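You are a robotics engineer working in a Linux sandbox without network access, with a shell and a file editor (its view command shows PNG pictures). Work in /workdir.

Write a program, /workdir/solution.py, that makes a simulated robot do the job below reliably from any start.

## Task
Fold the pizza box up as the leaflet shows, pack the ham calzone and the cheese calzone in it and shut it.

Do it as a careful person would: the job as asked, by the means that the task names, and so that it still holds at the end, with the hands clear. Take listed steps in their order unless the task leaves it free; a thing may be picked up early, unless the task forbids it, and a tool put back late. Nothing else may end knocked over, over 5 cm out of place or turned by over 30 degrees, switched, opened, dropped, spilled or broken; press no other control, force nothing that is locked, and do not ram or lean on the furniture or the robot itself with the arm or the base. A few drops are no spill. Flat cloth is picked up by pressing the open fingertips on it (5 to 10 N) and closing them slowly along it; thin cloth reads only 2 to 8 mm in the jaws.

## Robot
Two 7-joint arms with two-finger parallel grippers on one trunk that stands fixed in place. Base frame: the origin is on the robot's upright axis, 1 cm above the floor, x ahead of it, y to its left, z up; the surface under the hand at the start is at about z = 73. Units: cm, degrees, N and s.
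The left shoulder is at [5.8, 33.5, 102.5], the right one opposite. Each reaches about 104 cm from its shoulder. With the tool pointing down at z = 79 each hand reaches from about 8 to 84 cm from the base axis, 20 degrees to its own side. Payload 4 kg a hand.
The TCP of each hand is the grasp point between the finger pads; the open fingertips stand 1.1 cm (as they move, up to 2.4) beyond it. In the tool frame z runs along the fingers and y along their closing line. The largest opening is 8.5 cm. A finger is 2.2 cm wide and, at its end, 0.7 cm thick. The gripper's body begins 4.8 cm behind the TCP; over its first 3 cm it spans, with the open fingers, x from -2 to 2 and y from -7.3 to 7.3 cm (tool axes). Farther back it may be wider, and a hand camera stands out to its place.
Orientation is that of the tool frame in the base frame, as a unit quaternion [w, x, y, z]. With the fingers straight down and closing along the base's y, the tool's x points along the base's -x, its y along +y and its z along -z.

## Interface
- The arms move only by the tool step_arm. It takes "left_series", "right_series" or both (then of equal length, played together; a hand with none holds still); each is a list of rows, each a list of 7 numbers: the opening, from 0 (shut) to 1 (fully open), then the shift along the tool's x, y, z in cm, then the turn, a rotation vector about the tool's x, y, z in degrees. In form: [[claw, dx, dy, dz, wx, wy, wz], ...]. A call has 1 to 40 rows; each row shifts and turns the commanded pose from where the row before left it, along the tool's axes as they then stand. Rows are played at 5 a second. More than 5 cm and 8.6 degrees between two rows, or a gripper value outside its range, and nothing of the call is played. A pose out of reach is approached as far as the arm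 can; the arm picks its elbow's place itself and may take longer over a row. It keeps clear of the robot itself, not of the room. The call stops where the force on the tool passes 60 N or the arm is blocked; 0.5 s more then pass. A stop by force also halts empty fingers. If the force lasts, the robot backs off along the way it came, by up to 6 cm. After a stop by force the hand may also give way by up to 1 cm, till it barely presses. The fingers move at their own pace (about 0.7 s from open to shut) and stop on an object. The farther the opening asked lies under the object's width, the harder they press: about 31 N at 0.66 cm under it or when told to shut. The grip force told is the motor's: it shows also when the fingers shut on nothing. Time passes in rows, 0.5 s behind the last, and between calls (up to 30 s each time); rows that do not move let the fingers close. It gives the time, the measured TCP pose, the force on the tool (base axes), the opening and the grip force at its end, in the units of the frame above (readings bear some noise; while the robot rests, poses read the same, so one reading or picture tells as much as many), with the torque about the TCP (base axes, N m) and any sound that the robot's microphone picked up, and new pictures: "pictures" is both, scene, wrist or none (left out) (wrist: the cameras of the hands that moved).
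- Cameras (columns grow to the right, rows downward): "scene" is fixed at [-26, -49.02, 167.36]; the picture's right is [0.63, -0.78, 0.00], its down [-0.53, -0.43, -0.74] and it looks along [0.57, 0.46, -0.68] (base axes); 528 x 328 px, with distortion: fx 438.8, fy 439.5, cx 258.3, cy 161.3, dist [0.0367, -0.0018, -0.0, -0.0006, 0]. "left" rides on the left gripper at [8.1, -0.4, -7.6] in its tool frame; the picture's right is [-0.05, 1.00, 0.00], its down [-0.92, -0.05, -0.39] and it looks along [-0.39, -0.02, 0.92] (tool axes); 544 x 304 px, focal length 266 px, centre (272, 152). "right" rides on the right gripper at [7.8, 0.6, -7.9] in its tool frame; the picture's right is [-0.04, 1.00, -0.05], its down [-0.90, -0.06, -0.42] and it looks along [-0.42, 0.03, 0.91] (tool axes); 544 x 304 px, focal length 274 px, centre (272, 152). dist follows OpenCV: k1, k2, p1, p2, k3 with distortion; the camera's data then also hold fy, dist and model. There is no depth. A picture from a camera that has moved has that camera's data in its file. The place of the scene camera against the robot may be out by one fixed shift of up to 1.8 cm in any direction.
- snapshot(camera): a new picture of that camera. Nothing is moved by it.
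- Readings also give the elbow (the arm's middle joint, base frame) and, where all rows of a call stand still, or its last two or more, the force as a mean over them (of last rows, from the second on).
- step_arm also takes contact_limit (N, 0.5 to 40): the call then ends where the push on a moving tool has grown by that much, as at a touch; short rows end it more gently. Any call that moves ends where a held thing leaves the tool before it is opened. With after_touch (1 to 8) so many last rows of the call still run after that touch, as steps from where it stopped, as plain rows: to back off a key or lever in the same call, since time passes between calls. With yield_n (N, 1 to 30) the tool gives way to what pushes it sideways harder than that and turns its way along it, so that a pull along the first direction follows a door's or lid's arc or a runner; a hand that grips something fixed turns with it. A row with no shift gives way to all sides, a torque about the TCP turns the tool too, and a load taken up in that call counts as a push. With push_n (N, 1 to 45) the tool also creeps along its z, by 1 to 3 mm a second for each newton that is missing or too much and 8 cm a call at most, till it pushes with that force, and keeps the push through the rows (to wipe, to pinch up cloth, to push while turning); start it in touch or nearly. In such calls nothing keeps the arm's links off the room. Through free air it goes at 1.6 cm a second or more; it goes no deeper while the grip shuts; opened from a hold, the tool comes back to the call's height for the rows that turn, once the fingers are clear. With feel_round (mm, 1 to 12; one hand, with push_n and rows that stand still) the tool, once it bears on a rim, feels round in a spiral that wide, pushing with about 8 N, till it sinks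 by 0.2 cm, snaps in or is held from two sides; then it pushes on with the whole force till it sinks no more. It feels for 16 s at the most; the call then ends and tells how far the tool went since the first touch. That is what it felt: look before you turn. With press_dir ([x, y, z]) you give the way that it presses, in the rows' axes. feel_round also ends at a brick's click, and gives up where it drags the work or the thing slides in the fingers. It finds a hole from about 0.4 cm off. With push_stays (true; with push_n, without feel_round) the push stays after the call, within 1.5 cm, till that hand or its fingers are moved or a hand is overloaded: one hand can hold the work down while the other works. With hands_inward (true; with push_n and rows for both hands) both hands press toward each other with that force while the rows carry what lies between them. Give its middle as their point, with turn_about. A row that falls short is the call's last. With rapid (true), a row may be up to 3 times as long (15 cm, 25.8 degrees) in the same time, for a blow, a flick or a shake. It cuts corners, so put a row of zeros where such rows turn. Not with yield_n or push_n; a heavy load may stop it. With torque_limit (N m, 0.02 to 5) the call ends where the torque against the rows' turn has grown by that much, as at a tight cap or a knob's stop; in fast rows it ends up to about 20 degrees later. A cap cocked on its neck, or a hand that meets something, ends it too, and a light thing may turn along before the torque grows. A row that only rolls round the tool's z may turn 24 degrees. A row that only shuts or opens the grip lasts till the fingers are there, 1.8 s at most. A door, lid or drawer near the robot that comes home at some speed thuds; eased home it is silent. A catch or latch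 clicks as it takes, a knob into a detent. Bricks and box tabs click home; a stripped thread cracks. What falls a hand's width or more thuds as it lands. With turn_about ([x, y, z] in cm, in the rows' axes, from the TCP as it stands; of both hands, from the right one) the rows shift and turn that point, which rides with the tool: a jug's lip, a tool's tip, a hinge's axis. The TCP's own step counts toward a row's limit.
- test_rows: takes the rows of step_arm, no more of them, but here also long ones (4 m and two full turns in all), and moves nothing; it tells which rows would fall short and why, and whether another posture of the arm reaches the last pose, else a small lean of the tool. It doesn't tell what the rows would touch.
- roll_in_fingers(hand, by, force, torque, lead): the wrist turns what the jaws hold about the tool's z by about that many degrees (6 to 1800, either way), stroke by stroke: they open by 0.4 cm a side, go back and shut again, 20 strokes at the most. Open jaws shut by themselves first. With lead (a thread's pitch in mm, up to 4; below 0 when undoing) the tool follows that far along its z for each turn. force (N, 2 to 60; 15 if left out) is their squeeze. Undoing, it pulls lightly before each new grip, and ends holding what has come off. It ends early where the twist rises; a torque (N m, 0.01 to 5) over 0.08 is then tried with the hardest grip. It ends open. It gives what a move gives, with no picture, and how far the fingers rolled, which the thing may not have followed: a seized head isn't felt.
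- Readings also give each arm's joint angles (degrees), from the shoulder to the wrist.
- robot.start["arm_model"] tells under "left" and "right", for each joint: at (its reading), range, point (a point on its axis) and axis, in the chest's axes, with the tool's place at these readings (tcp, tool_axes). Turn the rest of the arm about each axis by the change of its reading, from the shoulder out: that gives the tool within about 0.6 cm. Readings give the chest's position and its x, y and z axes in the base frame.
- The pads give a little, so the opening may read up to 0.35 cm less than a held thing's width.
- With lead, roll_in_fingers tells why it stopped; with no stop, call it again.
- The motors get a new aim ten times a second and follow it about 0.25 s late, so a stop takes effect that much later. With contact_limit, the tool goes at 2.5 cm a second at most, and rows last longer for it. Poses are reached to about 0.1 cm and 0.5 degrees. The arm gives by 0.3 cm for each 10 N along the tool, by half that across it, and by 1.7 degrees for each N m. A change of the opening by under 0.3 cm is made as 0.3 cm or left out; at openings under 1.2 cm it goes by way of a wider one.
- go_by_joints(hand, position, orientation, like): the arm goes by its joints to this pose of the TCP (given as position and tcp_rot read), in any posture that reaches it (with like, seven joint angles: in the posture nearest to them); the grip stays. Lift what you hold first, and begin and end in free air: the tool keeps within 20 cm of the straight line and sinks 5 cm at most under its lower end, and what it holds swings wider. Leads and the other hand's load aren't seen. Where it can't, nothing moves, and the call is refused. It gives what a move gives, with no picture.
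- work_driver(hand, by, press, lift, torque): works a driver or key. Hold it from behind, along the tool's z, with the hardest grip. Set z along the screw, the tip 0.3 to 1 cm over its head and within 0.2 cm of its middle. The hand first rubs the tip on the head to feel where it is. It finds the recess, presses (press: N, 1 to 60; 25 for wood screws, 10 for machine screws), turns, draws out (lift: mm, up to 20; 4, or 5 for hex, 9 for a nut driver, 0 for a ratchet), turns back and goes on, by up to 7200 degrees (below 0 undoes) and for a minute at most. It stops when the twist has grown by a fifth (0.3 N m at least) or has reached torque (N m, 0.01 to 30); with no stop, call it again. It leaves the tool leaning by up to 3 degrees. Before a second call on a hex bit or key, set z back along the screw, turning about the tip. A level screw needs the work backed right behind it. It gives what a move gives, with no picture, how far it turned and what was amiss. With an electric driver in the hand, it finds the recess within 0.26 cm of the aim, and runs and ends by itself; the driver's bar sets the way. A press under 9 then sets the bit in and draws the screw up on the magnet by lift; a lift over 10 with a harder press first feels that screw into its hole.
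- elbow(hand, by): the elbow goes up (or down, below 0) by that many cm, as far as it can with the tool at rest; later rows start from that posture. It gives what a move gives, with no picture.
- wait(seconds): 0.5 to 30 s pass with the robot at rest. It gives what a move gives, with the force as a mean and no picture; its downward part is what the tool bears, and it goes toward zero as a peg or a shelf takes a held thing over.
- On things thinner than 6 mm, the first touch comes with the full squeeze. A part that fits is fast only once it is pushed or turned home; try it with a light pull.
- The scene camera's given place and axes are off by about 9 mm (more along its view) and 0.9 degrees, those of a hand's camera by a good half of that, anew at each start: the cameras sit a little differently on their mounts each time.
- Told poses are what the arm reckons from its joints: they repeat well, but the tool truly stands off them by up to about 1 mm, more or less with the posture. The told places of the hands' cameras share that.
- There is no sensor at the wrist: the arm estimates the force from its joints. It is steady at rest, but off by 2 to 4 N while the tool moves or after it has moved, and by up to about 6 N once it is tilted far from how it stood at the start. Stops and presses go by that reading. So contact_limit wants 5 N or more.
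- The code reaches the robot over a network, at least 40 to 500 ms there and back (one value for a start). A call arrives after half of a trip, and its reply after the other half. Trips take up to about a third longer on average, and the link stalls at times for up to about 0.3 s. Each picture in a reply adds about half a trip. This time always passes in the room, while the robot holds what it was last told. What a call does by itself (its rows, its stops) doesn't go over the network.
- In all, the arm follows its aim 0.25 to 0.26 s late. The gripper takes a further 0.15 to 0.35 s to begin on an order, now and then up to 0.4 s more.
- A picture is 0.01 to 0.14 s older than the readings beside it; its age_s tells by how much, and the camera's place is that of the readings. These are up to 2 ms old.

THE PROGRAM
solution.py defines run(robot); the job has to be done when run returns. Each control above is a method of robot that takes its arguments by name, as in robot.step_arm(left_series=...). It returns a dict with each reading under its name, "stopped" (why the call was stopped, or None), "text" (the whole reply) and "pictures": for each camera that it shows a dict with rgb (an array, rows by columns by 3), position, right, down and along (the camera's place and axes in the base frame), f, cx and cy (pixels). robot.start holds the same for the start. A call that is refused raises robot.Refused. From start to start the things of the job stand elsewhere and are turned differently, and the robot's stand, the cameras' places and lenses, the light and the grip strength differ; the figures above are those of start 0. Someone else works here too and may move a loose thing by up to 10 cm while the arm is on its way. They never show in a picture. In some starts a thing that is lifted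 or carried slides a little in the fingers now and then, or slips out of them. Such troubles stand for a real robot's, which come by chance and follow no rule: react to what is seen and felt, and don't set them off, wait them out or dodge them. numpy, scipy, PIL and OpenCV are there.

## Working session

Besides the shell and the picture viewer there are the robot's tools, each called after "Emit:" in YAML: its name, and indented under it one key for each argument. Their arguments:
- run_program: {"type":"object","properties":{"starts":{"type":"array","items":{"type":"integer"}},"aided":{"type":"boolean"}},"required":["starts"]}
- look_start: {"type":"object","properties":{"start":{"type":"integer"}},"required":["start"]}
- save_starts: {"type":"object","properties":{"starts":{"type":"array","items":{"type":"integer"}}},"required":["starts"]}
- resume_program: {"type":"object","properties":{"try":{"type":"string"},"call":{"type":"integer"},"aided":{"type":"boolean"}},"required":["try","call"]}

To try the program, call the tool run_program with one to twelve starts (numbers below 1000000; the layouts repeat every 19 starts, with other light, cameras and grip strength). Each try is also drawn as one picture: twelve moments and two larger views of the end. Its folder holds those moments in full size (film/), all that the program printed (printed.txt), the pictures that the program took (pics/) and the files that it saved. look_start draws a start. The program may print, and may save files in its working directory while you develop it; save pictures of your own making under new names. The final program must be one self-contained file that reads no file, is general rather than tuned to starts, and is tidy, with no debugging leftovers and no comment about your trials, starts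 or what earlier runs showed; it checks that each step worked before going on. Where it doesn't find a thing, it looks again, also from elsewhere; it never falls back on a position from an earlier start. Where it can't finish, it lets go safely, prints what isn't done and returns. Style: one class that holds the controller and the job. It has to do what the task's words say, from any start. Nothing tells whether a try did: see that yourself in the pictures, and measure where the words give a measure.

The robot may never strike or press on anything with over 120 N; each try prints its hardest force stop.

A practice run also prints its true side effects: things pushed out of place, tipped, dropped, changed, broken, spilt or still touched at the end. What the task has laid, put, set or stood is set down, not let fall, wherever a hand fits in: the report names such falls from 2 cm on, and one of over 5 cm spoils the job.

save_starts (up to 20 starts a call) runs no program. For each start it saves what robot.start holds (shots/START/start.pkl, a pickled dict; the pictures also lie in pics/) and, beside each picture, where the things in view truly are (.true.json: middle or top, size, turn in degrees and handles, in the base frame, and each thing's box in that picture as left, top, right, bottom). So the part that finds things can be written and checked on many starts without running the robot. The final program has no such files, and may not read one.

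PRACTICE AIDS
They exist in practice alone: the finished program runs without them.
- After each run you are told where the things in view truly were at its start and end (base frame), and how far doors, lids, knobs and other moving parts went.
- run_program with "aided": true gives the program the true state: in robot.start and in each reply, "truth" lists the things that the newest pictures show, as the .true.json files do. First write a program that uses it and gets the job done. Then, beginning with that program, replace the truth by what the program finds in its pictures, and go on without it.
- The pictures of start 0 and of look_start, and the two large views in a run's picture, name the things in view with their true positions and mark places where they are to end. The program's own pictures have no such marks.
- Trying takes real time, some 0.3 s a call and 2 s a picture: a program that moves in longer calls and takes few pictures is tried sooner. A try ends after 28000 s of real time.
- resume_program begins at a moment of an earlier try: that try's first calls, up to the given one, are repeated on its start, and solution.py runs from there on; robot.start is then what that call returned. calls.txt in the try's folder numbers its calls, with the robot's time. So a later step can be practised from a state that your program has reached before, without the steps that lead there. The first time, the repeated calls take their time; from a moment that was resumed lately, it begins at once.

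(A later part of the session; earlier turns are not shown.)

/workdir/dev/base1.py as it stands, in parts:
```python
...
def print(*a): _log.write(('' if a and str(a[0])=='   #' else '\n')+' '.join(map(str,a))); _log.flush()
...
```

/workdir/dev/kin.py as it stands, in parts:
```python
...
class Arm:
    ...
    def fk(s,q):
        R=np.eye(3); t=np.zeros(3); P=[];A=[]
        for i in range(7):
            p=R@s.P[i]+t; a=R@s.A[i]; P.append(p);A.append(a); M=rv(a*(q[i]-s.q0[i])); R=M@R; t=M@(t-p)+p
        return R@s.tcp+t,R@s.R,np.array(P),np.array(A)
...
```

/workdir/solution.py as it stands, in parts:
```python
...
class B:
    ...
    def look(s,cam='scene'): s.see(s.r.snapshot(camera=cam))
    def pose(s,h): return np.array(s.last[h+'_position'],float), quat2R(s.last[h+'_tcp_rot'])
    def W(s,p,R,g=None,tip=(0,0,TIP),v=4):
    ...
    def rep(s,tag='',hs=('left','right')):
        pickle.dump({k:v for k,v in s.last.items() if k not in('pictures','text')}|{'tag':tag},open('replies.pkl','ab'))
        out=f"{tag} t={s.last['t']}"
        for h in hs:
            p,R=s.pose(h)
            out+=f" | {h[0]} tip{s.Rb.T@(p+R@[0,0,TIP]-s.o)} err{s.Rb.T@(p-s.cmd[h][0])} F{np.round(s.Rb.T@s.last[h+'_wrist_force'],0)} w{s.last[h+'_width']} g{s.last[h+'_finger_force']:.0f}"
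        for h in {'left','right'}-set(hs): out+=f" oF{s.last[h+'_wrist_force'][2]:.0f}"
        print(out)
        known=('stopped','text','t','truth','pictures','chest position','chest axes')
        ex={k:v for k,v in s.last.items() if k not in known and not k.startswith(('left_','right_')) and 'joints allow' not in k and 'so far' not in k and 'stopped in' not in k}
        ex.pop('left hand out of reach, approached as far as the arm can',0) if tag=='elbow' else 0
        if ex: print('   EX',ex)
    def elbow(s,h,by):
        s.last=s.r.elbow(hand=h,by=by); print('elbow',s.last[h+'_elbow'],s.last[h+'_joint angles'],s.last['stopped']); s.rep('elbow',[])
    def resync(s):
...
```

View /workdir/runs/026_start8/film.png

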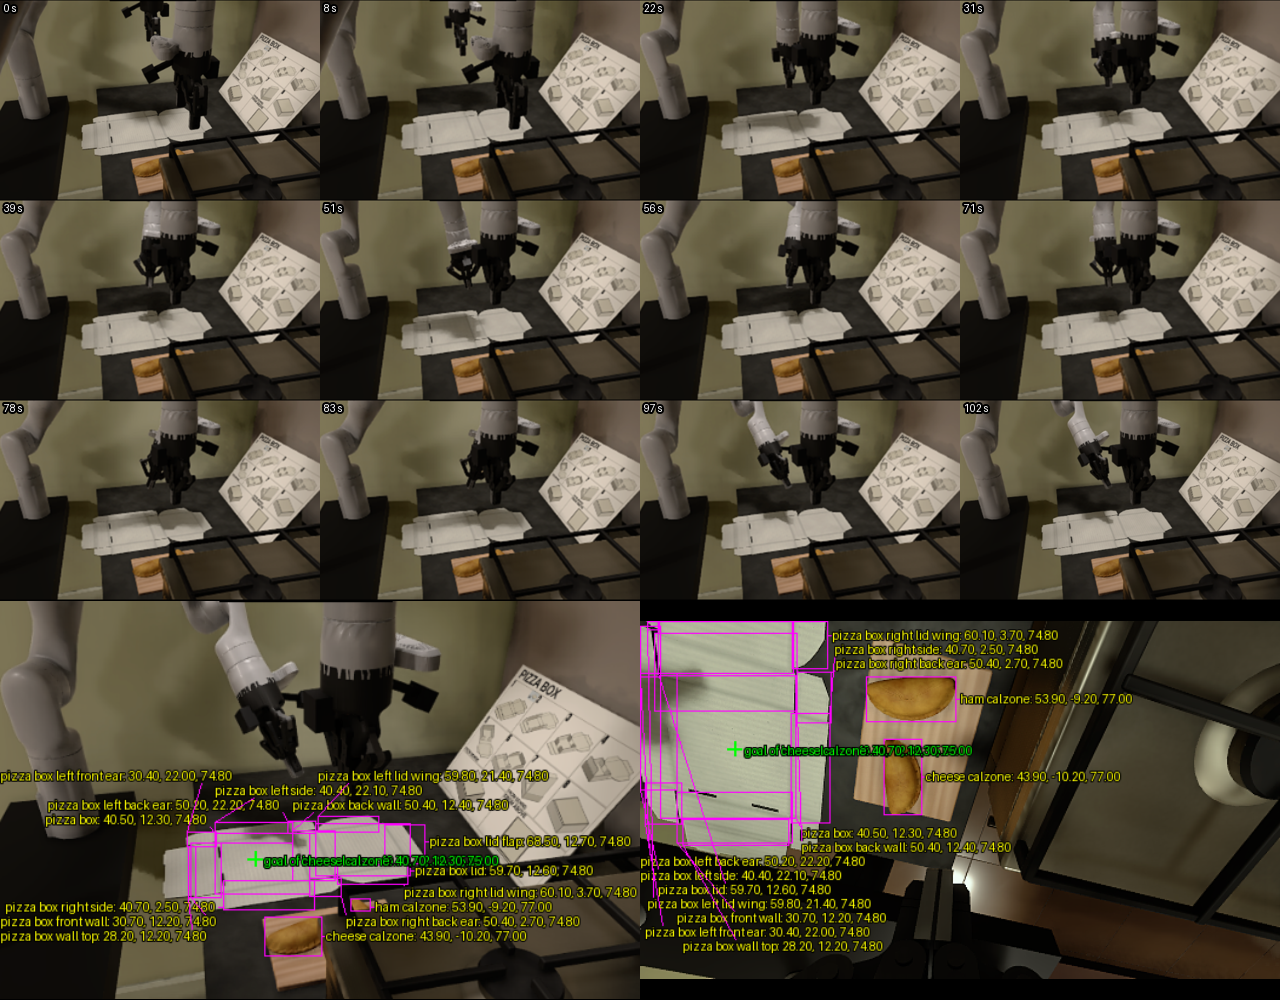

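```bash
cd /workdir && cat > dev/cal2.py <<'E'
import pickle,sys,numpy as np,collections,re
sys.path.insert(0,'dev')
from kin import *
from scipy.optimize import least_squares
np.set_printoptions(precision=1,suppress=True,linewidth=200)
out=pickle.load(open('runs/026_start8/cal.pkl','rb'))
print(collections.Counter((re.search(r'\(row \d+: ([^;]*)',t) or [0,t])[1] for _,_,t in out).most_common(8))
D=pickle.load(open('dev/cal.pkl','rb'))
st=pickle.load(open('shots/8/start.pkl','rb')); A={h:Arm(st,h) for h in('left','right')}
G=[[A[h].fk(q) for h,q in zip(A,d[:2])] for d in D]
H0=np.array([(0,0,1.3,1.3),(0,0,-1,1.8),(0,1.5,-3.5,2),(0,4.1,-7,2.4),(0,0,-8,3.8),(0,0,-11.5,4),(0,0,-16,4.6),(0,0,-21,4.6),(0,0,-26,4.6),(0,0,-31,5.5),(8,0,-9,2.7),(-4,0,-11,2.5),(5.5,2.5,-15.5,2.7)])
def sph(H,ra,g):
    p,R,P,_=g; M=H[H0[:,1]!=0]*[1,-1,1,1]; HH=np.vstack([H,M]); W=p-30.95*R[:,2]; E=P[3]
    f=np.linspace(0,1,8)[1:,None]
    return np.vstack([HH[:,:3]@R.T+p,W+(E-W)*f]),np.r_[HH[:,3],[ra]*7],list(range(len(H)))+list(np.where(H0[:,1]!=0)[0])+[99]*7
def dist(H,ra,who=False):
    o=[];w=[]
    for a,b in G:
        (P,r,n),(Q,s,_)=sph(H,ra,a),sph(H,ra,b); d=np.linalg.norm(P[:,None]-Q,axis=2)-r[:,None]-s; o.append(d.min()); i,j=np.unravel_index(d.argmin(),d.shape); w.append(tuple(sorted((int(n[i]),int(n[j])))))
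    return (np.array(o),w) if who else np.array(o)
def show(H,ra):
    d,w=dist(H,ra,1); print(np.percentile(d,[0,5,25,50,75,95,100]))
    for k,n in collections.Counter(w).most_common(12): print(k,n,np.percentile([x for x,y in zip(d,w) if y==k],[0,50,100]),end='; ')
show(H0,5)
m=H0!=0
def f(x):
    H=H0.copy(); H[m]=x[:-1]; return np.r_[dist(H,x[-1])-1,0.7*(x-np.r_[H0[m],5])]
x=least_squares(f,np.r_[H0[m],5]).x; H=H0.copy(); H[m]=x[:-1]; print(H,x[-1]); show(H,x[-1])
E
python3 dev/cal2.py
```

```text
[('every row is in reach', 389), ('the arm would meet the other arm', 202), ('joint 4 at its end (1 is at the shoulder)', 55), ('joint 6 at its end (1 is at the shoulder)', 30), ('joint 4, 6 at its end (1 is at the shoulder)', 19), ('the arm is stretched', 4), ("the arm can't take that pose from this posture", 1)]
[-7.  -5.7 -4.3 -3.4 -2.3 -0.9  0.4]
(6, 12) 43 [-7.  -4.2 -0.6]; (9, 99) 21 [-3.2 -2.1  0.4]; (3, 4) 21 [-5.  -3.9 -2. ]; (5, 10) 15 [-6.2 -4.3 -0.8]; (5, 12) 11 [-6.4 -3.9 -1.8]; (3, 5) 8 [-5.4 -4.1 -3.2]; (9, 9) 8 [-1.9 -1.2 -0.5]; (2, 3) 7 [-3.2 -2.9 -1.1]; (6, 10) 7 [-6.3 -3.2 -1.7]; (12, 12) 6 [-3.4 -2.9 -1.7]; (3, 11) 6 [-4.  -3.5 -2.3]; (6, 11) 6 [-5.2 -3.9 -2.3]; [[  0.    0.    1.9   0.1]
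 [  0.    0.   -0.8   0.4]
 [  0.    2.   -3.6   0.3]
 [  0.    5.   -7.2   0.1]
 [  0.    0.   -7.    0.2]
 [  0.    0.  -12.    0.5]
 [  0.    0.  -15.9   0.9]
 [  0.    0.  -21.7   3.6]
 [  0.    0.  -25.7   3.9]
 [  0.    0.  -30.7   4.3]
 [  8.6   0.   -7.9   0.3]
 [ -4.2   0.  -10.7   0.5]
 [  6.9   3.9 -14.8   0.3]] 3.479470394632015
[-0.4  0.3  0.6  0.9  1.3  1.9  3.2]
(7, 12) 34 [0.4 0.8 1.6]; (9, 99) 32 [-0.4  0.7  3.2]; (9, 9) 28 [0.  0.8 2.2]; (6, 12) 16 [0.4 1.  2. ]; (7, 7) 12 [0.5 0.9 1.4]; (5, 10) 8 [0.8 0.8 1. ]; (5, 12) 7 [0.8 1.  1.7]; (3, 4) 7 [0.5 0.8 1.5]; (3, 5) 6 [0.6 0.9 1.5]; (8, 9) 6 [0.2 0.7 1.4]; (7, 8) 5 [0.7 1.5 1.7]; (3, 11) 5 [0.5 1.  1.2]; 
```

```bash
cd /workdir
mkdir -p src && cat > src/00_head.py <<'E'
"""Folds a pizza box from its blank, packs two calzones in it and shuts it.

One hand pins the card to the table while the other raises a panel by its edge and
bends it well past upright, so that it stays up after springing back.

Units are cm, degrees and N. The box frame has its origin on the table under the middle
of the box's floor, y toward the lid, x to the right and z up.
"""
from itertools import product
from types import SimpleNamespace

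import cv2
import numpy as np
from scipy.ndimage import map_coordinates
from scipy.optimize import least_squares
from scipy.spatial.transform import Rotation

X, Y, Z = np.eye(3)
HANDS = ("left", "right")
OTHER = {"left": "right", "right": "left"}

# The arms: link lengths, joint senses and the joint angles that a plan may use.
UPPER_ARM, FOREARM, WRIST_TO_TCP = 42.08, 31.43, 30.95
JOINT_SENSE = {"left": np.array([-1, 1, 1, 1, 1, 1, 1]), "right": np.array([1, 1, -1, 1, -1, 1, -1])}
JOINT_LIMIT = np.array([160, 118, 160, 139, 160, 110, 163])
SWIVELS = np.array([-45, -30, -15, 0, 15, 30, 45])

# The gripper: its stroke, the end face of the shut fingers and balls (x, y, z, radius) that cover it.
JAW_STROKE, FINGER_WIDTH, FINGER_THICKNESS, TIP = 8.5, 2.2, 0.68, 2.4
HAND_BALLS = np.array([
    (0, 0, 1.3, 1.3), (0, 0, -1, 1.7), (0, 1.5, -3.5, 2), (0, -1.5, -3.5, 2), (0, 4.1, -7, 2.4), (0, -4.1, -7, 2.4),
    (0, 0, -8, 3.8), (0, 0, -11.5, 4), (0, 0, -16, 4.6), (0, 0, -21, 4.6), (0, 0, -26, 4.7), (0, 0, -31, 5.2),
    (8, 0, -9, 2.7), (-4, 0, -11, 2.5), (5.5, 2.5, -15.5, 2.7), (5.5, -2.5, -15.5, 2.7)])
RADII = np.r_[HAND_BALLS[:, 3], 4.5, 4.5, 4.5, 4.8, 6, 5.3, 5.3, 5.5]

# The blank: half the floor's width, panel lengths and where the lid's creases lie.
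CARD = 0.3
HALF, WALL, WALL_TOP, INNER_WALL = 7.65, 4.3, 0.7, 4.0
EAR_CREASE, FRONT_EAR, BACK_EAR = 7.33, 5.4, 4.86
LID_HALF, LID_END, WING, FLAP = 7.2, 26.26, 3.4, 3.4


def cos(angle):
    return np.cos(np.radians(angle))


def sin(angle):
    return np.sin(np.radians(angle))


def norm(vectors):
    return np.linalg.norm(vectors, axis=-1)


def unit(vectors):
    return vectors / np.maximum(norm(vectors), 1e-9)[..., None]


def turn(axis, angles):
    """Rotation matrices about an axis."""
    vectors = np.radians(angles)[..., None] * np.asarray(axis, float)
    return Rotation.from_rotvec(vectors.reshape(-1, 3)).as_matrix().reshape(vectors.shape + (3,))


def attitude(heading, lean=0, toward=0):
    """Tool axes with the fingers down, the camera on the side of `heading` and the wrist leaning `toward`."""
    return turn([-sin(toward), cos(toward), 0], lean) @ turn(Z, heading) @ np.diag([1.0, -1, -1])


def along_line(corners, spacing):
    """Evenly spaced points on a chain of straight lines."""
    corners = np.asarray(corners, float)
    parts = [np.linspace(a, b, int(norm(b - a) / spacing) + 1, endpoint=False) for a, b in zip(corners, corners[1:])]
    return np.vstack(parts + [corners[-1:]])


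class PizzaBoxPacker:
    """The controller and the job. A step that cannot be done raises RuntimeError."""

E
cat > src/10_init.py <<'E'
    def __init__(self, robot):
        self.robot = robot
        self.reading = robot.start
        chest = np.array(robot.start["chest position"])
        self.shoulder = {"left": chest + (6, 33, 0), "right": chest + (6, -33, 0)}
        self.aim = {hand: self.pose(hand) for hand in HANDS}
        self.opening = {hand: min(robot.start[hand + "_width"], JAW_STROKE) for hand in HANDS}
        self.pinning = None
        self.table = 73.5
        self.box = np.zeros(3)
        self.obstacles = {}
        self.folds = dict.fromkeys(["side-1", "side1", "ear-1-1", "ear1-1", "ear-11", "ear11", "front", "top", "inner",
                                    "wing-1", "wing1", "flap", "back", "lid"], 0.0)

E
cat > src/20_motion.py <<'E'
    # ---- Moving the hands ----

    def pose(self, hand):
        w, x, y, z = self.reading[hand + "_tcp_rot"]
        return np.array(self.reading[hand + "_position"], float), Rotation.from_quat([x, y, z, w]).as_matrix()

    def force(self, hand):
        return np.array(self.reading[hand + "_wrist_force"], float)

    def rows(self, hand, poses, pace):
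        """Rows that lead in straight lines through the poses, at most `pace` cm each."""
        rows = []
        for goal, goal_axes in poses:
            place, axes = self.aim[hand]
            spin = Rotation.from_matrix(axes.T @ goal_axes).as_rotvec(degrees=True)
            count = int(max(1, np.ceil(norm(goal - place) / pace), np.ceil(norm(spin) / 8)))
            for step in range(count):
                shift = (axes @ turn(spin, step / count)).T @ (goal - place)
                rows.append([self.opening[hand] / JAW_STROKE, *(shift / count), *(spin / count)])
            self.aim[hand] = goal, goal_axes
        return np.array(rows).tolist()

    def glide(self, hand, poses=(), pace=3.0, rest=0, **options):
        """Moves through the poses and rests for some rows. Returns whether it got there unhindered."""
        rows = self.rows(hand, poses, pace)
        rows += self.rows(hand, [self.aim[hand]] * rest, pace)
        for first in range(0, len(rows), 40):
            self.reading = self.robot.step_arm(**{hand + "_series": rows[first:first + 40]}, **options)
            if self.reading["stopped"] or any("out of reach" in key for key in self.reading):
                self.aim = {each: self.pose(each) for each in HANDS}
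                return False
        return True

    def set_jaws(self, hand, width):
        if abs(width - self.opening[hand]) > 0.05:
            self.opening[hand] = float(np.clip(width, 0, JAW_STROKE))
            self.glide(hand, rest=2)

    def pin(self, hand, pose, force=42):
        """Comes down on the card at this pose and keeps pressing it on the table."""
        place, axes = pose
        self.glide(hand, [(place + Z * 0.8, axes)])
        self.glide(hand, rest=8, push_n=force, push_stays=True, press_dir=(axes.T @ -Z).tolist())
        self.aim[hand] = self.pose(hand)
        self.pinning = hand
        if self.force(hand)[2] < force / 2:
            raise RuntimeError("the holding hand does not bear on the box")

    def unpin(self):
        hand, self.pinning = self.pinning, None
        if hand:
            place, axes = self.aim[hand]
            self.glide(hand, [(place + Z * 2.5, axes)], pace=0.9)
            self.glide(hand, [(place + Z * 10, axes)])
            self.aim[hand] = self.pose(hand)

    # ---- The arms' postures and what they may hit ----

    def solve_arm(self, hand, places, axes, swivels):
        """Joint angles and elbows for tool poses, with the elbow swung to the left by `swivels`."""
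        shoulder = self.shoulder[hand]
        reach = places - WRIST_TO_TCP * axes[..., 2] - shoulder
        span, ahead = norm(reach)[..., None], unit(reach)
        up = unit(Z - ahead * ahead[..., 2:])
        foot = np.minimum((UPPER_ARM ** 2 - FOREARM ** 2 + span ** 2) / (2 * span), UPPER_ARM - 1e-3)
        aside = up * cos(swivels)[..., None] + np.cross(up, ahead) * sin(swivels)[..., None]
        upper = foot * ahead + np.sqrt(UPPER_ARM ** 2 - foot ** 2) * aside
        u, f = unit(upper), unit(reach - upper)
        hinge = unit(np.cross(u, f))
        wrist = np.stack([np.cross(hinge, f), hinge, f], -2) @ axes
        joints = np.degrees(np.stack([
            np.arctan2(u[..., 1], u[..., 0]), np.arccos(u[..., 2]),
            np.arctan2(hinge[..., 2], -np.cross(hinge, u)[..., 2]), np.arccos(np.clip((u * f).sum(-1), -1, 1)),
            np.arctan2(wrist[..., 1, 2], wrist[..., 0, 2]), np.arccos(np.clip(wrist[..., 2, 2], -1, 1)),
            np.arctan2(-wrist[..., 2, 1], wrist[..., 2, 0])], -1))
        flipped = joints * [1, 1, 1, 1, 1, -1, 1] + [0, 0, 0, 0, 180, 0, 180]
        joints = np.where(abs(joints[..., 4:5]) > 100, flipped, joints)
        return (joints * JOINT_SENSE[hand] + 180) % 360 - 180, shoulder + upper

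    def place_arm(self, hand, joints):
        """Tool poses and elbows for joint angles."""
        q = np.moveaxis(joints * JOINT_SENSE[hand], -1, 0)
        upper = turn(Z, q[0]) @ turn(Y, q[1]) @ turn(Z, q[2])
        fore = upper @ turn(Y, q[3])
        axes = fore @ turn(Z, q[4]) @ turn(Y, q[5]) @ turn(Z, q[6] + 180)
        elbows = self.shoulder[hand] + UPPER_ARM * upper[..., 2]
        return elbows + FOREARM * fore[..., 2] + WRIST_TO_TCP * axes[..., 2], axes, elbows

    def posture(self, hand):
        """The model's joint angles and swivel that match the readings."""
        swivels = np.arange(-100.0, 101)
        joints, elbows = self.solve_arm(hand, *self.pose(hand), swivels)
        best = norm(elbows - self.reading[hand + "_elbow"]).argmin()
        read = np.array(self.reading[hand + "_joint angles"])
        twins = np.array([joints[best], joints[best] * [1, 1, 1, 1, 1, -1, 1] + [0, 0, 0, 0, 180, 0, 180]])
        offsets = (twins - read + 180) % 360 - 180
        return read + offsets[norm(offsets).argmin()], swivels[best]

    def balls(self, hand, places, axes, elbows):
        """Centres of the balls that cover the hand and the arm."""
        gripper = places[..., None, :] + HAND_BALLS[:, :3] @ np.swapaxes(axes, -1, -2)
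        wrists, elbows = (places - WRIST_TO_TCP * axes[..., 2])[..., None, :], elbows[..., None, :]
        fore = wrists + (elbows - wrists) * np.linspace(0.2, 1, 5)[:, None]
        upper = elbows + (self.shoulder[hand] - elbows) * np.linspace(0.2, 0.6, 3)[:, None]
        return np.concatenate([np.broadcast_to(gripper, fore.shape[:-2] + gripper.shape[-2:]), fore, upper], -2)

    def balls_now(self, hand):
        return self.balls(hand, *self.pose(hand), np.array(self.reading[hand + "_elbow"]))

    @staticmethod
    def gap(balls, others, other_radii, first=0):
        """Least distance from each set of an arm's balls (from the `first` on) to some other balls."""
        radii, balls = RADII[first:balls.shape[-2]], balls[..., first:, :]
        squares = (balls ** 2).sum(-1)[..., None] + (others ** 2).sum(-1) - 2 * balls @ others.T
        return ((np.sqrt(np.maximum(squares, 0)) - other_radii).min(-1, initial=99) - radii).min(-1)

    def room_gap(self, balls):
        """Least distance from each set of balls to the room, whose obstacles are bounded by planes."""
        gaps = np.full(balls.shape[:-1], 99.0)
        gaps[..., 4:] = balls[..., 4:, 2] - self.table
        for planes in self.obstacles.values():
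            gaps = np.minimum(gaps, (balls @ planes[:, :3].T - planes[:, 3]).max(-1))
        return (gaps - RADII).min(-1)

    def postures(self, hand, places, axes, costs):
        """The usable postures for candidate strokes (n, key poses, ...), cheapest first."""
        index, swivels = np.repeat(np.arange(len(places)), len(SWIVELS)), np.tile(SWIVELS, len(places))
        joints, elbows = self.solve_arm(hand, places[index], axes[index], swivels[:, None])
        slack = np.minimum((JOINT_LIMIT - abs(joints)).min((1, 2)), joints[..., 3].min(1) - 24)
        keep = (slack > 0) & (np.ptp(joints, axis=1).max(1) < 90)
        index, swivels, joints, elbows, slack = index[keep], swivels[keep], joints[keep], elbows[keep], slack[keep]
        balls = self.balls(hand, places[index], axes[index], elbows)
        gaps = self.room_gap(balls).min(1)
        costs = (np.asarray(costs)[index] + (swivels / 45) ** 2 + np.maximum(0, 1 - slack / 15)
                 + np.maximum(0, 2 - gaps / 2) + np.maximum(0, 2 - abs(joints[..., 5]).min(1) / 10)
                 + abs(joints[:, 0] - self.reading[hand + "_joint angles"]).max(1) / 150)
        order = [i for i in costs.argsort() if gaps[i] > 0.5]
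        return SimpleNamespace(index=index[order], swivels=swivels[order], balls=balls[order], costs=costs[order])

    def routes(self, hand, pose, swivel):
        """Yields chains of joint angles that lead to a pose without touching anything, shortest first."""
        start, start_swivel = self.posture(hand)
        goal = self.solve_arm(hand, *pose, np.array(swivel))[0]
        others, card = self.balls_now(OTHER[hand]), self.to_base(self.card_points(self.folds))

        def gaps(joints):
            balls = self.balls(hand, *self.place_arm(hand, joints))
            return np.stack([self.room_gap(balls) - 1.5, self.gap(balls, others, RADII) - 1.5,
                             self.gap(balls, card, 1.0), balls[..., 0, 2] - self.table - 5,
                             (JOINT_LIMIT + 5 - abs(joints)).min(-1), joints[..., 3] - 15], -1)

        def lifted(joints, end, end_swivel):
            place, axes = end
            home = unit((self.shoulder[hand] - place) * (1, 1, 0))
            shifts = np.array([Z * rise + home * back for rise, back in product((0, 5, 12, 20), (0, 7, 16))])
            vias = self.solve_arm(hand, place + shifts, axes, np.array(end_swivel))[0]
            return np.vstack([joints, vias[1:]])

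        def clear(a, b):
            key = a.tobytes() + b.tobytes()
            if key not in known:
                known[key] = (gaps(np.linspace(a, b, int(abs(b - a).max() / 2) + 3)) > least).all()
            return known[key]

        known, least = {}, np.minimum(gaps(np.array([start, goal])).min(0) - 0.3, 0)
        chains = []
        for out, back in product(lifted(start, self.pose(hand), start_swivel), lifted(goal, pose, swivel)):
            for middle in (out, np.r_[out[:6], back[6]], np.r_[back[:6], out[6]]):
                chain = np.array([start, out, middle, back, goal])
                chains.append(chain[np.r_[True, np.diff(chain, axis=0).any(1)]])
        chains.sort(key=lambda chain: (abs(np.diff(chain, axis=0)).max(1) + 20).sum())
        return (chain[1:] for chain in chains if all(map(clear, chain, chain[1:])))

    def try_travel(self, hand, pose, swivel):
        """Takes the hand through free air to a pose. Returns whether there was a way."""
        refused = []
        for _ in range(6):
            chain = next((chain for chain in self.routes(hand, pose, swivel)
                          if not any(abs(chain[0] - joints).max() < 3 for joints in refused)), None)
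            if chain is None:
                return False
            try:
                for joints in chain:
                    place, axes, _ = self.place_arm(hand, joints)
                    self.reading = self.robot.go_by_joints(
                        hand=hand, position=place.tolist(), like=joints.tolist(),
                        orientation=np.roll(Rotation.from_matrix(axes).as_quat(), 1).tolist())
                    if self.reading["stopped"]:
                        self.aim = {each: self.pose(each) for each in HANDS}
                        raise RuntimeError(f"the {hand} arm was stopped on its way")
                    self.aim[hand] = place, axes
                return True
            except self.robot.Refused:
                refused.append(joints)
        return False

    def stand_aside(self, hand, keep_clear, margin):
        """Parks the hand at least `margin` away from the other arm's balls in all postures of `keep_clear`."""
        others, radii = keep_clear.reshape(-1, 3), np.tile(RADII, len(keep_clear))
        if self.gap(self.balls_now(hand), others, radii) > margin:
            return
        place, axes = self.pose(hand)
        heading = np.degrees(np.arctan2(axes[1, 0], axes[0, 0]))
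        spots = [(self.shoulder[hand] * (1, 1, 0) + (x, y, self.table + z), attitude(angle)) for x, y, z, angle in
                 product(range(24, 60, 8), range(-32, 33, 8), (14, 24, 36), (heading, -60, 0, 60))]
        places, turns = (np.array(part)[:, None] for part in zip(*spots))
        found = self.postures(hand, places, turns, norm(places[:, 0] - place) / 15)
        for i in np.flatnonzero(self.gap(found.balls[:, 0], others, radii) > margin + 1)[:25]:
            if self.try_travel(hand, spots[found.index[i]], found.swivels[i]):
                return
        raise RuntimeError(f"the {hand} hand finds no room to stand aside")

    def travel(self, hand, pose, swivel, stroke_balls):
        """Takes the hand to the pose where a stroke begins; the other hand makes way unless it is pinning."""
        if self.pinning is None:
            self.stand_aside(OTHER[hand], stroke_balls, 1.5)
        if self.try_travel(hand, pose, swivel):
            return
        if self.pinning is None:
            self.stand_aside(OTHER[hand], np.vstack([stroke_balls, [self.balls_now(hand)]]), 9)
            if self.try_travel(hand, pose, swivel):
                return
        raise RuntimeError(f"the {hand} hand finds no free way")

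E
cat > src/30_box.py <<'E'
    # ---- The box as a model ----

    def to_base(self, points):
        return np.asarray(points, float) @ turn(Z, self.box[2]).T + (*self.box[:2], self.table)

    def to_box(self, points):
        return (np.asarray(points, float) - (*self.box[:2], self.table)) @ turn(Z, self.box[2])

    @staticmethod
    def panels(folds):
        """The outline of each panel in the box frame, at the middle of the card, for these fold angles."""
        front, top, inner = -HALF - WALL, -HALF - WALL - WALL_TOP, -HALF - WALL - WALL_TOP - INNER_WALL
        back, edge = HALF + WALL, HALF + WALL

        def mirrored(*half):
            return list(half) + [(-x, y) for x, y in reversed(half)]

        # name: parent, a point on the crease, the way out from it, outline
        parts = {
            "floor": (None, None, None, mirrored((HALF, -HALF), (HALF, HALF))),
            "front": ("floor", (0, -HALF), -Y, mirrored((HALF, -HALF), (HALF, front))),
            "top": ("front", (0, front), -Y, mirrored((7.3, front), (7.3, top))),
            "inner": ("top", (0, top), -Y, mirrored((7.3, top), (7.1, inner), (5.8, inner), (5.6, inner - 0.27),
                                                    (2.7, inner - 0.27), (2.5, inner))),
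            "back": ("floor", (0, HALF), Y, mirrored((HALF, HALF), (HALF, back))),
            "lid": ("back", (0, back), Y, mirrored((LID_HALF, back), (LID_HALF, LID_END))),
            "flap": ("lid", (0, LID_END), Y, mirrored((6.7, LID_END), (5.5, LID_END + FLAP)))}
        for sx in (-1, 1):
            side = [(HALF, -EAR_CREASE), (edge, -EAR_CREASE), (edge, EAR_CREASE), (HALF, EAR_CREASE)]
            wing = [(LID_HALF, 12.4), (8.5, 12.9), (9.6, 14.0), (10.3, 15.2), (LID_HALF + WING, 16.3),
                    (LID_HALF + WING, 24.2), (LID_HALF, 25.4)]
            parts[f"side{sx}"] = "floor", (sx * HALF, 0), sx * X, np.array(side) * (sx, 1)
            parts[f"wing{sx}"] = "lid", (sx * LID_HALF, 0), sx * X, np.array(wing) * (sx, 1)
            for sy, end in ((-1, EAR_CREASE + FRONT_EAR), (1, EAR_CREASE + BACK_EAR)):
                ear = [(7.8, EAR_CREASE), (7.8, end), (10.8, end), (11.8, end - 2), (11.8, EAR_CREASE)]
                parts[f"ear{sx}{sy}"] = f"side{sx}", (0, sy * EAR_CREASE), sy * Y, np.array(ear) * (sx, sy)
        outlines = {}
        for name, (_, _, _, outline) in parts.items():
            points, link = np.c_[outline, np.full(len(outline), CARD / 2)], name
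            while link != "floor":
                parent, crease, out, _ = parts[link]
                pivot = np.r_[crease, CARD / 2]
                points, link = (points - pivot) @ turn(np.cross(out, Z), folds[link]).T + pivot, parent
            outlines[name] = points
        return outlines

    def card_points(self, folds):
        """Points on the rims of the panels that stand off the table."""
        points = np.vstack([along_line(outline, 1.2) for outline in self.panels(folds).values()])
        return points[points[:, 2] > 1.5]

    def finger(self, point, axes, facing=(0, 0, 0)):
        """The pose that puts the shut fingers' tip on a box point: the rim of the tip that leads toward `facing`."""
        lead = axes.T @ facing
        rim = np.clip(lead[:2] * 8, -1, 1) * (FINGER_WIDTH / 2, FINGER_THICKNESS)
        axes = turn(Z, self.box[2]) @ axes
        return self.to_base(point) - axes @ (*rim, TIP), axes

    # ---- Planning a step for two hands ----

    def pin_choices(self, spots, folds):
        """Box-frame poses that put the lowest corner of the shut fingers on a spot and keep off raised card."""
        leans = [(0, 0)] + list(product((14, 26, 38), range(0, 360, 30)))
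        choices = list(product(range(0, 360, 45), leans))
        axes = np.array([attitude(heading, *lean) for heading, lean in choices])
        corners = np.c_[np.clip(-8 * axes[:, 2, :2], -1, 1) * (FINGER_WIDTH / 2, FINGER_THICKNESS),
                        np.full(len(axes), TIP)]
        spots = np.repeat(np.array(spots, float), len(axes), 0)
        copies = len(spots) // len(axes)
        places = spots[:, :3] - np.tile(np.einsum("nij,nj->ni", axes, corners), (copies, 1))
        costs = spots[:, 3] + np.tile([(lean / 30) ** 2 for _, (lean, _) in choices], copies)
        axes = np.tile(axes, (copies, 1, 1))
        balls = places[:, None] + HAND_BALLS[:, :3] @ np.swapaxes(axes, 1, 2)
        card = np.vstack([self.card_points(each) for each in folds])
        keep = self.gap(balls, card, 0.5, first=0 if spots[0, 2] < 1 else 2) > 0
        return places[keep], axes[keep], costs[keep]

    def plan_pair(self, strokes, pins):
        """Picks the working hand, one of the strokes (key poses, cost, tag) and a pinning pose that suit each other."""
        places = np.array([[place for place, _ in poses] for poses, _, _ in strokes])
        axes = np.array([[axes for _, axes in poses] for poses, _, _ in strokes])
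        pin_places, pin_axes = self.to_base(pins[0]), turn(Z, self.box[2]) @ pins[1]
        best = SimpleNamespace(cost=np.inf)
        for hand in HANDS:
            work = self.postures(hand, places, axes, [cost for _, cost, _ in strokes])
            if not len(work.costs) or work.costs[0] > best.cost:
                continue
            hold = self.postures(OTHER[hand], pin_places[:, None], pin_axes[:, None], pins[2])
            for index, swivel, balls, cost in zip(work.index, work.swivels, work.balls, work.costs):
                count = min(np.searchsorted(hold.costs, best.cost - cost), 1200)
                if not count:
                    break
                alive, gaps = np.arange(count), np.full(count, 99.0)
                for key_balls in balls[::-1]:
                    gaps = np.minimum(gaps, self.gap(hold.balls[alive, 0], key_balls, RADII))
                    alive, gaps = alive[gaps > 0.3], gaps[gaps > 0.3]
                totals = cost + hold.costs[alive] + np.maximum(0, 2.5 - gaps)
                if len(alive) and totals.min() < best.cost:
                    i = alive[totals.argmin()]
                    best = SimpleNamespace(
                        cost=totals.min(), hand=hand, start=strokes[index][0][0], tag=strokes[index][2], swivel=swivel,
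                        balls=balls, pin=(pin_places[hold.index[i]], pin_axes[hold.index[i]]),
                        pin_swivel=hold.swivels[i], pin_balls=hold.balls[i])
        return best

    def take_places(self, plan):
        """Brings both hands to where a planned step begins, with the holder pinning the box."""
        if not np.isfinite(plan.cost):
            raise RuntimeError("the hands cannot both reach the box")
        holder = OTHER[plan.hand]
        self.unpin()
        for hand in HANDS:
            self.set_jaws(hand, 0)
        place, axes = plan.pin
        self.travel(holder, (place + Z * 8, axes), plan.pin_swivel, np.vstack([plan.pin_balls, plan.pin_balls + Z * 8]))
        self.pin(holder, plan.pin)
        self.travel(plan.hand, plan.start, plan.swivel, plan.balls)

E
cat > dev/mk.py <<'E'
"""mk.py final | mk.py EXPERIMENT.py [STATE.pkl]"""
import sys,glob,base64
s=''.join(open(f).read() for f in sorted(glob.glob('/workdir/src/*.py')))
open('/workdir/dev/core.py','w').write(s)
if len(sys.argv)>1:
    if sys.argv[1]!='final':
        st=base64.b64encode(open(sys.argv[2],'rb').read()).decode() if len(sys.argv)>2 else ''
        s+=f'\nSTATE="{st}"\n'+open('/workdir/dev/dbg.py').read()+open(sys.argv[1]).read()
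    compile(s,'s','exec'); open('/workdir/solution.py','w').write(s)
E
cat > dev/feas.py <<'E'
import sys,pickle,time; sys.path.insert(0,'/workdir/dev')
from core import *
st=pickle.load(open('/workdir/shots/8/start.pkl','rb'))
s=PizzaBoxPacker(SimpleNamespace(start=st))
for h in HANDS: q,sw=s.posture(h); print(q.round(1),st[h+'_joint angles'],sw,s.place_arm(h,q)[0],st[h+'_position'])
def room(wall):
    s.obstacles={'wall':np.array([[0,-1,0,-wall]]),'stove':np.array([[0,1,0,wall-70],[0,0,1,97]])}
F=dict(s.folds)
def edge(hinge,out,L,offs=(0,)):
    a=np.cross(out,Z)
    return lambda:[([s.finger(np.r_[hinge,0]+a*o+out*u+Z*z,attitude(hd),-out) for u,z in((L+1,8),(L+1,0),(-2.7,2.3))],abs(o)/4,(hd,o)) for hd in (0,90,180,270) for o in offs]
def keys(P,hds=(0,90,180,270)): return lambda:[([s.finger(p,attitude(hd)) for p in P],0,hd) for hd in hds]
S={}
def add(n,st,spots,**f):
    old=dict(F); F.update(f); S[n]=(st,s.pin_choices(spots,[F]))
for sx in(-1,1): add(f'S{sx}',edge((sx*HALF,0),sx*X,WALL),[(-sx*x,y,.3,abs(y)/4) for x,y in((4.5,0),(4.5,3.5),(4.5,-3.5),(2.5,0))],**{f'side{sx}':75})
for sx,sy in product((1,-1),(1,-1)): add(f'E{sx}{sy}',keys([(sx*10.8,sy*10.5,8),(sx*10.8,sy*10.5,1.2),(sx*4.6,sy*8.5,1.2),(sx*5,sy*5,1.2)]),[(-sx*x,-sy*y,.3,0) for x,y in((4.5,0),(4,4),(0,4),(4,-3),(-3,4))],**{f'ear{sx}{sy}':82})
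add('F',keys([(0,-18.7,8),(0,-18.7,0),(0,-8.5,8.5),(0,-4.5,3)]),[(x,y,.3,abs(x)/8) for x,y in((0,4.5),(4,4),(-4,4),(0,2))],front=90,top=90,inner=90,**{'side1':90,'side-1':90})
for sx in(-1,1): add(f'W{sx}',edge((sx*LID_HALF,20),sx*X,WING),[(-sx*x,20+y,.3,abs(y)/4) for x,y in((4.5,0),(4.5,3.5),(4.5,-3.5),(2.5,0))],**{f'wing{sx}':90})
add('FL',edge((0,LID_END),Y,FLAP),[(x,15,.3,abs(x)/4) for x in(-3.5,0,3.5)],flap=90)
add('B',keys([(0,28.5,8),(0,28.5,0),(0,20,14),(0,8,17.5)]),[(x,y,.3,0) for x in(-3.5,0,3.5) for y in(-3.5,0)])
if __name__=='__main__':
  print(' '*14,' '.join(f'{n:>5}' for n in S))
  for (x,y,wall) in((41,14,47),(54,14,50),(54,24,58),(52,34,65)):
    room(wall)
    for yaw in(-120,-90,-60,-30,0,30):
        s.box=np.array([x,y,yaw]); t=time.time(); P=[s.plan_pair(a(),b) for a,b in S.values()]
        print(f'{x} {y} {wall} {yaw:4}',' '.join(f'{p.hand[0]}{p.cost:4.1f}' if p.cost<99 else '    -' for p in P),f'{time.time()-t:.1f}s')
E
python3 dev/mk.py; OMP_NUM_THREADS=1 python3 dev/feas.py
```

```text
[-13.5  27.3 -48.5  79.3  20.4  82.2 145.7] [-11.5, 28.0, -45.5, 78.1, 19.8, 81.9, 146.7] 25.0 [ 50.54  19.93 104.7 ] [50.54, 19.93, 104.7]
[-23.5  33.6 -65.3  85.2  30.6  80.6 137. ] [-21.3, 34.4, -62.3, 83.7, 30.6, 80.1, 138.0] -37.0 [ 50.09 -21.05 101.49] [50.09, -21.05, 101.49]
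                 S-1    S1   E11  E1-1  E-11 E-1-1     F   W-1    W1    FL     B
41 14 47 -120 l 2.1 r 2.3 l 1.4 r 1.1 l 1.3 l 2.0 r 3.4 l 2.5 r 3.5 r 3.0 r 1.1 1.0s
41 14 47  -90 l 2.6 l 1.7 l 1.2 r 1.2 l 1.2 r 3.2 r 1.8 l 2.8 l 2.9 l 2.3 l 1.2 0.7s
41 14 47  -60 l 3.0 l 1.8 l 1.3 r 1.2 l 1.1 r 1.4 r 1.7 l 3.1 l 2.5 l 2.2 l 1.0 0.7s
41 14 47  -30 r 2.2 l 1.7 l 1.3 l 1.6 l 1.9 r 1.1 r 2.5 l 3.3 l 2.5     - l 1.8 0.6s
41 14 47    0 r 1.6 l 1.9 l 1.2 l 1.2 r 3.0 r 1.2 l 2.4     - l 1.7     -     - 0.6s
41 14 47   30 r 1.6 l 2.0 l 1.0 l 1.3 r 1.4 r 1.2 l 2.6 r 4.7 l 2.9     -     - 0.7s
54 14 50 -120 l 2.1 r 2.3 r 1.2 r 1.2 l 1.2 l 1.4 l 4.0     - r 3.4     -     - 0.7s
54 14 50  -90 l 2.4 l 2.0 l 1.8 r 1.1 l 1.1 l 1.5 r 2.2 l 2.9     -     -     - 0.6s
54 14 50  -60 l 1.8 l 1.7 l 1.3 r 1.5 l 1.0 l 1.4 r 1.9 l 3.2     -     -     - 0.4s
54 14 50  -30 l 2.3 l 1.6 l 1.2 r 1.2 l 1.3 r 1.2 r 2.7 l 4.1 l 2.8 l 2.8 l 0.9 0.6s
54 14 50    0 r 1.6 l 1.8 l 1.1 r 1.7 l 1.4 r 1.1 r 2.7 l 4.0 l 1.8     - l 2.4 0.7s
54 14 50   30 r 1.8 l 1.9 l 0.9 l 1.3 l 1.4 r 1.5 l 2.9 r 1.9 l 1.9 l 4.8 l 1.4 0.7s
54 24 58 -120 l 2.0 r 2.2 l 2.0 r 1.2 l 1.2 l 1.4 l 4.2     - l 4.4     -     - 0.4s
54 24 58  -90 l 2.4 l 2.7 l 1.2 r 1.1 l 1.1 l 2.1 l 4.3 l 3.3     -     -     - 0.5s
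54 24 58  -60 l 2.1 l 2.1 l 1.4 r 1.4 l 1.0 l 2.5 r 2.2 l 4.1     -     -     - 0.4s
54 24 58  -30 l 2.6 l 1.6 l 1.2 l 1.7 l 1.3 r 1.2 r 3.1     - l 4.7 l 4.5 l 1.3 0.5s
54 24 58    0 r 2.3 l 1.7 l 1.1 l 1.2 l 2.2 r 1.1 l 3.0 l 7.2 l 3.3     -     - 0.5s
54 24 58   30 r 1.9 l 1.9 l 0.9 l 1.4 l 2.5 r 1.5 l 3.0 l 7.8 l 1.8 l 5.8 l 1.4 0.5s
52 34 65 -120 l 2.0     - l 3.1 l 4.7 l 1.6 l 1.9 l 4.8 l 2.4     -     -     - 0.3s
52 34 65  -90 l 2.4 l 4.3 l 2.0     - l 1.1 l 2.8 l 6.1 l 3.8     -     -     - 0.4s
52 34 65  -60 l 2.5 l 2.7 l 1.7     - l 1.2 l 3.2     -     -     -     -     - 0.3s
52 34 65  -30 l 2.8 l 2.3 l 1.6 l 3.1 l 1.8 l 5.6     -     -     -     -     - 0.3s
52 34 65    0 l 3.6 l 1.7 l 1.1 l 1.8 l 2.4     - l 5.8     -     -     -     - 0.3s
52 34 65   30 l 4.7 l 1.8 l 1.2 l 1.9 l 3.0     - l 3.0     - l 4.6     -     - 0.3s
```

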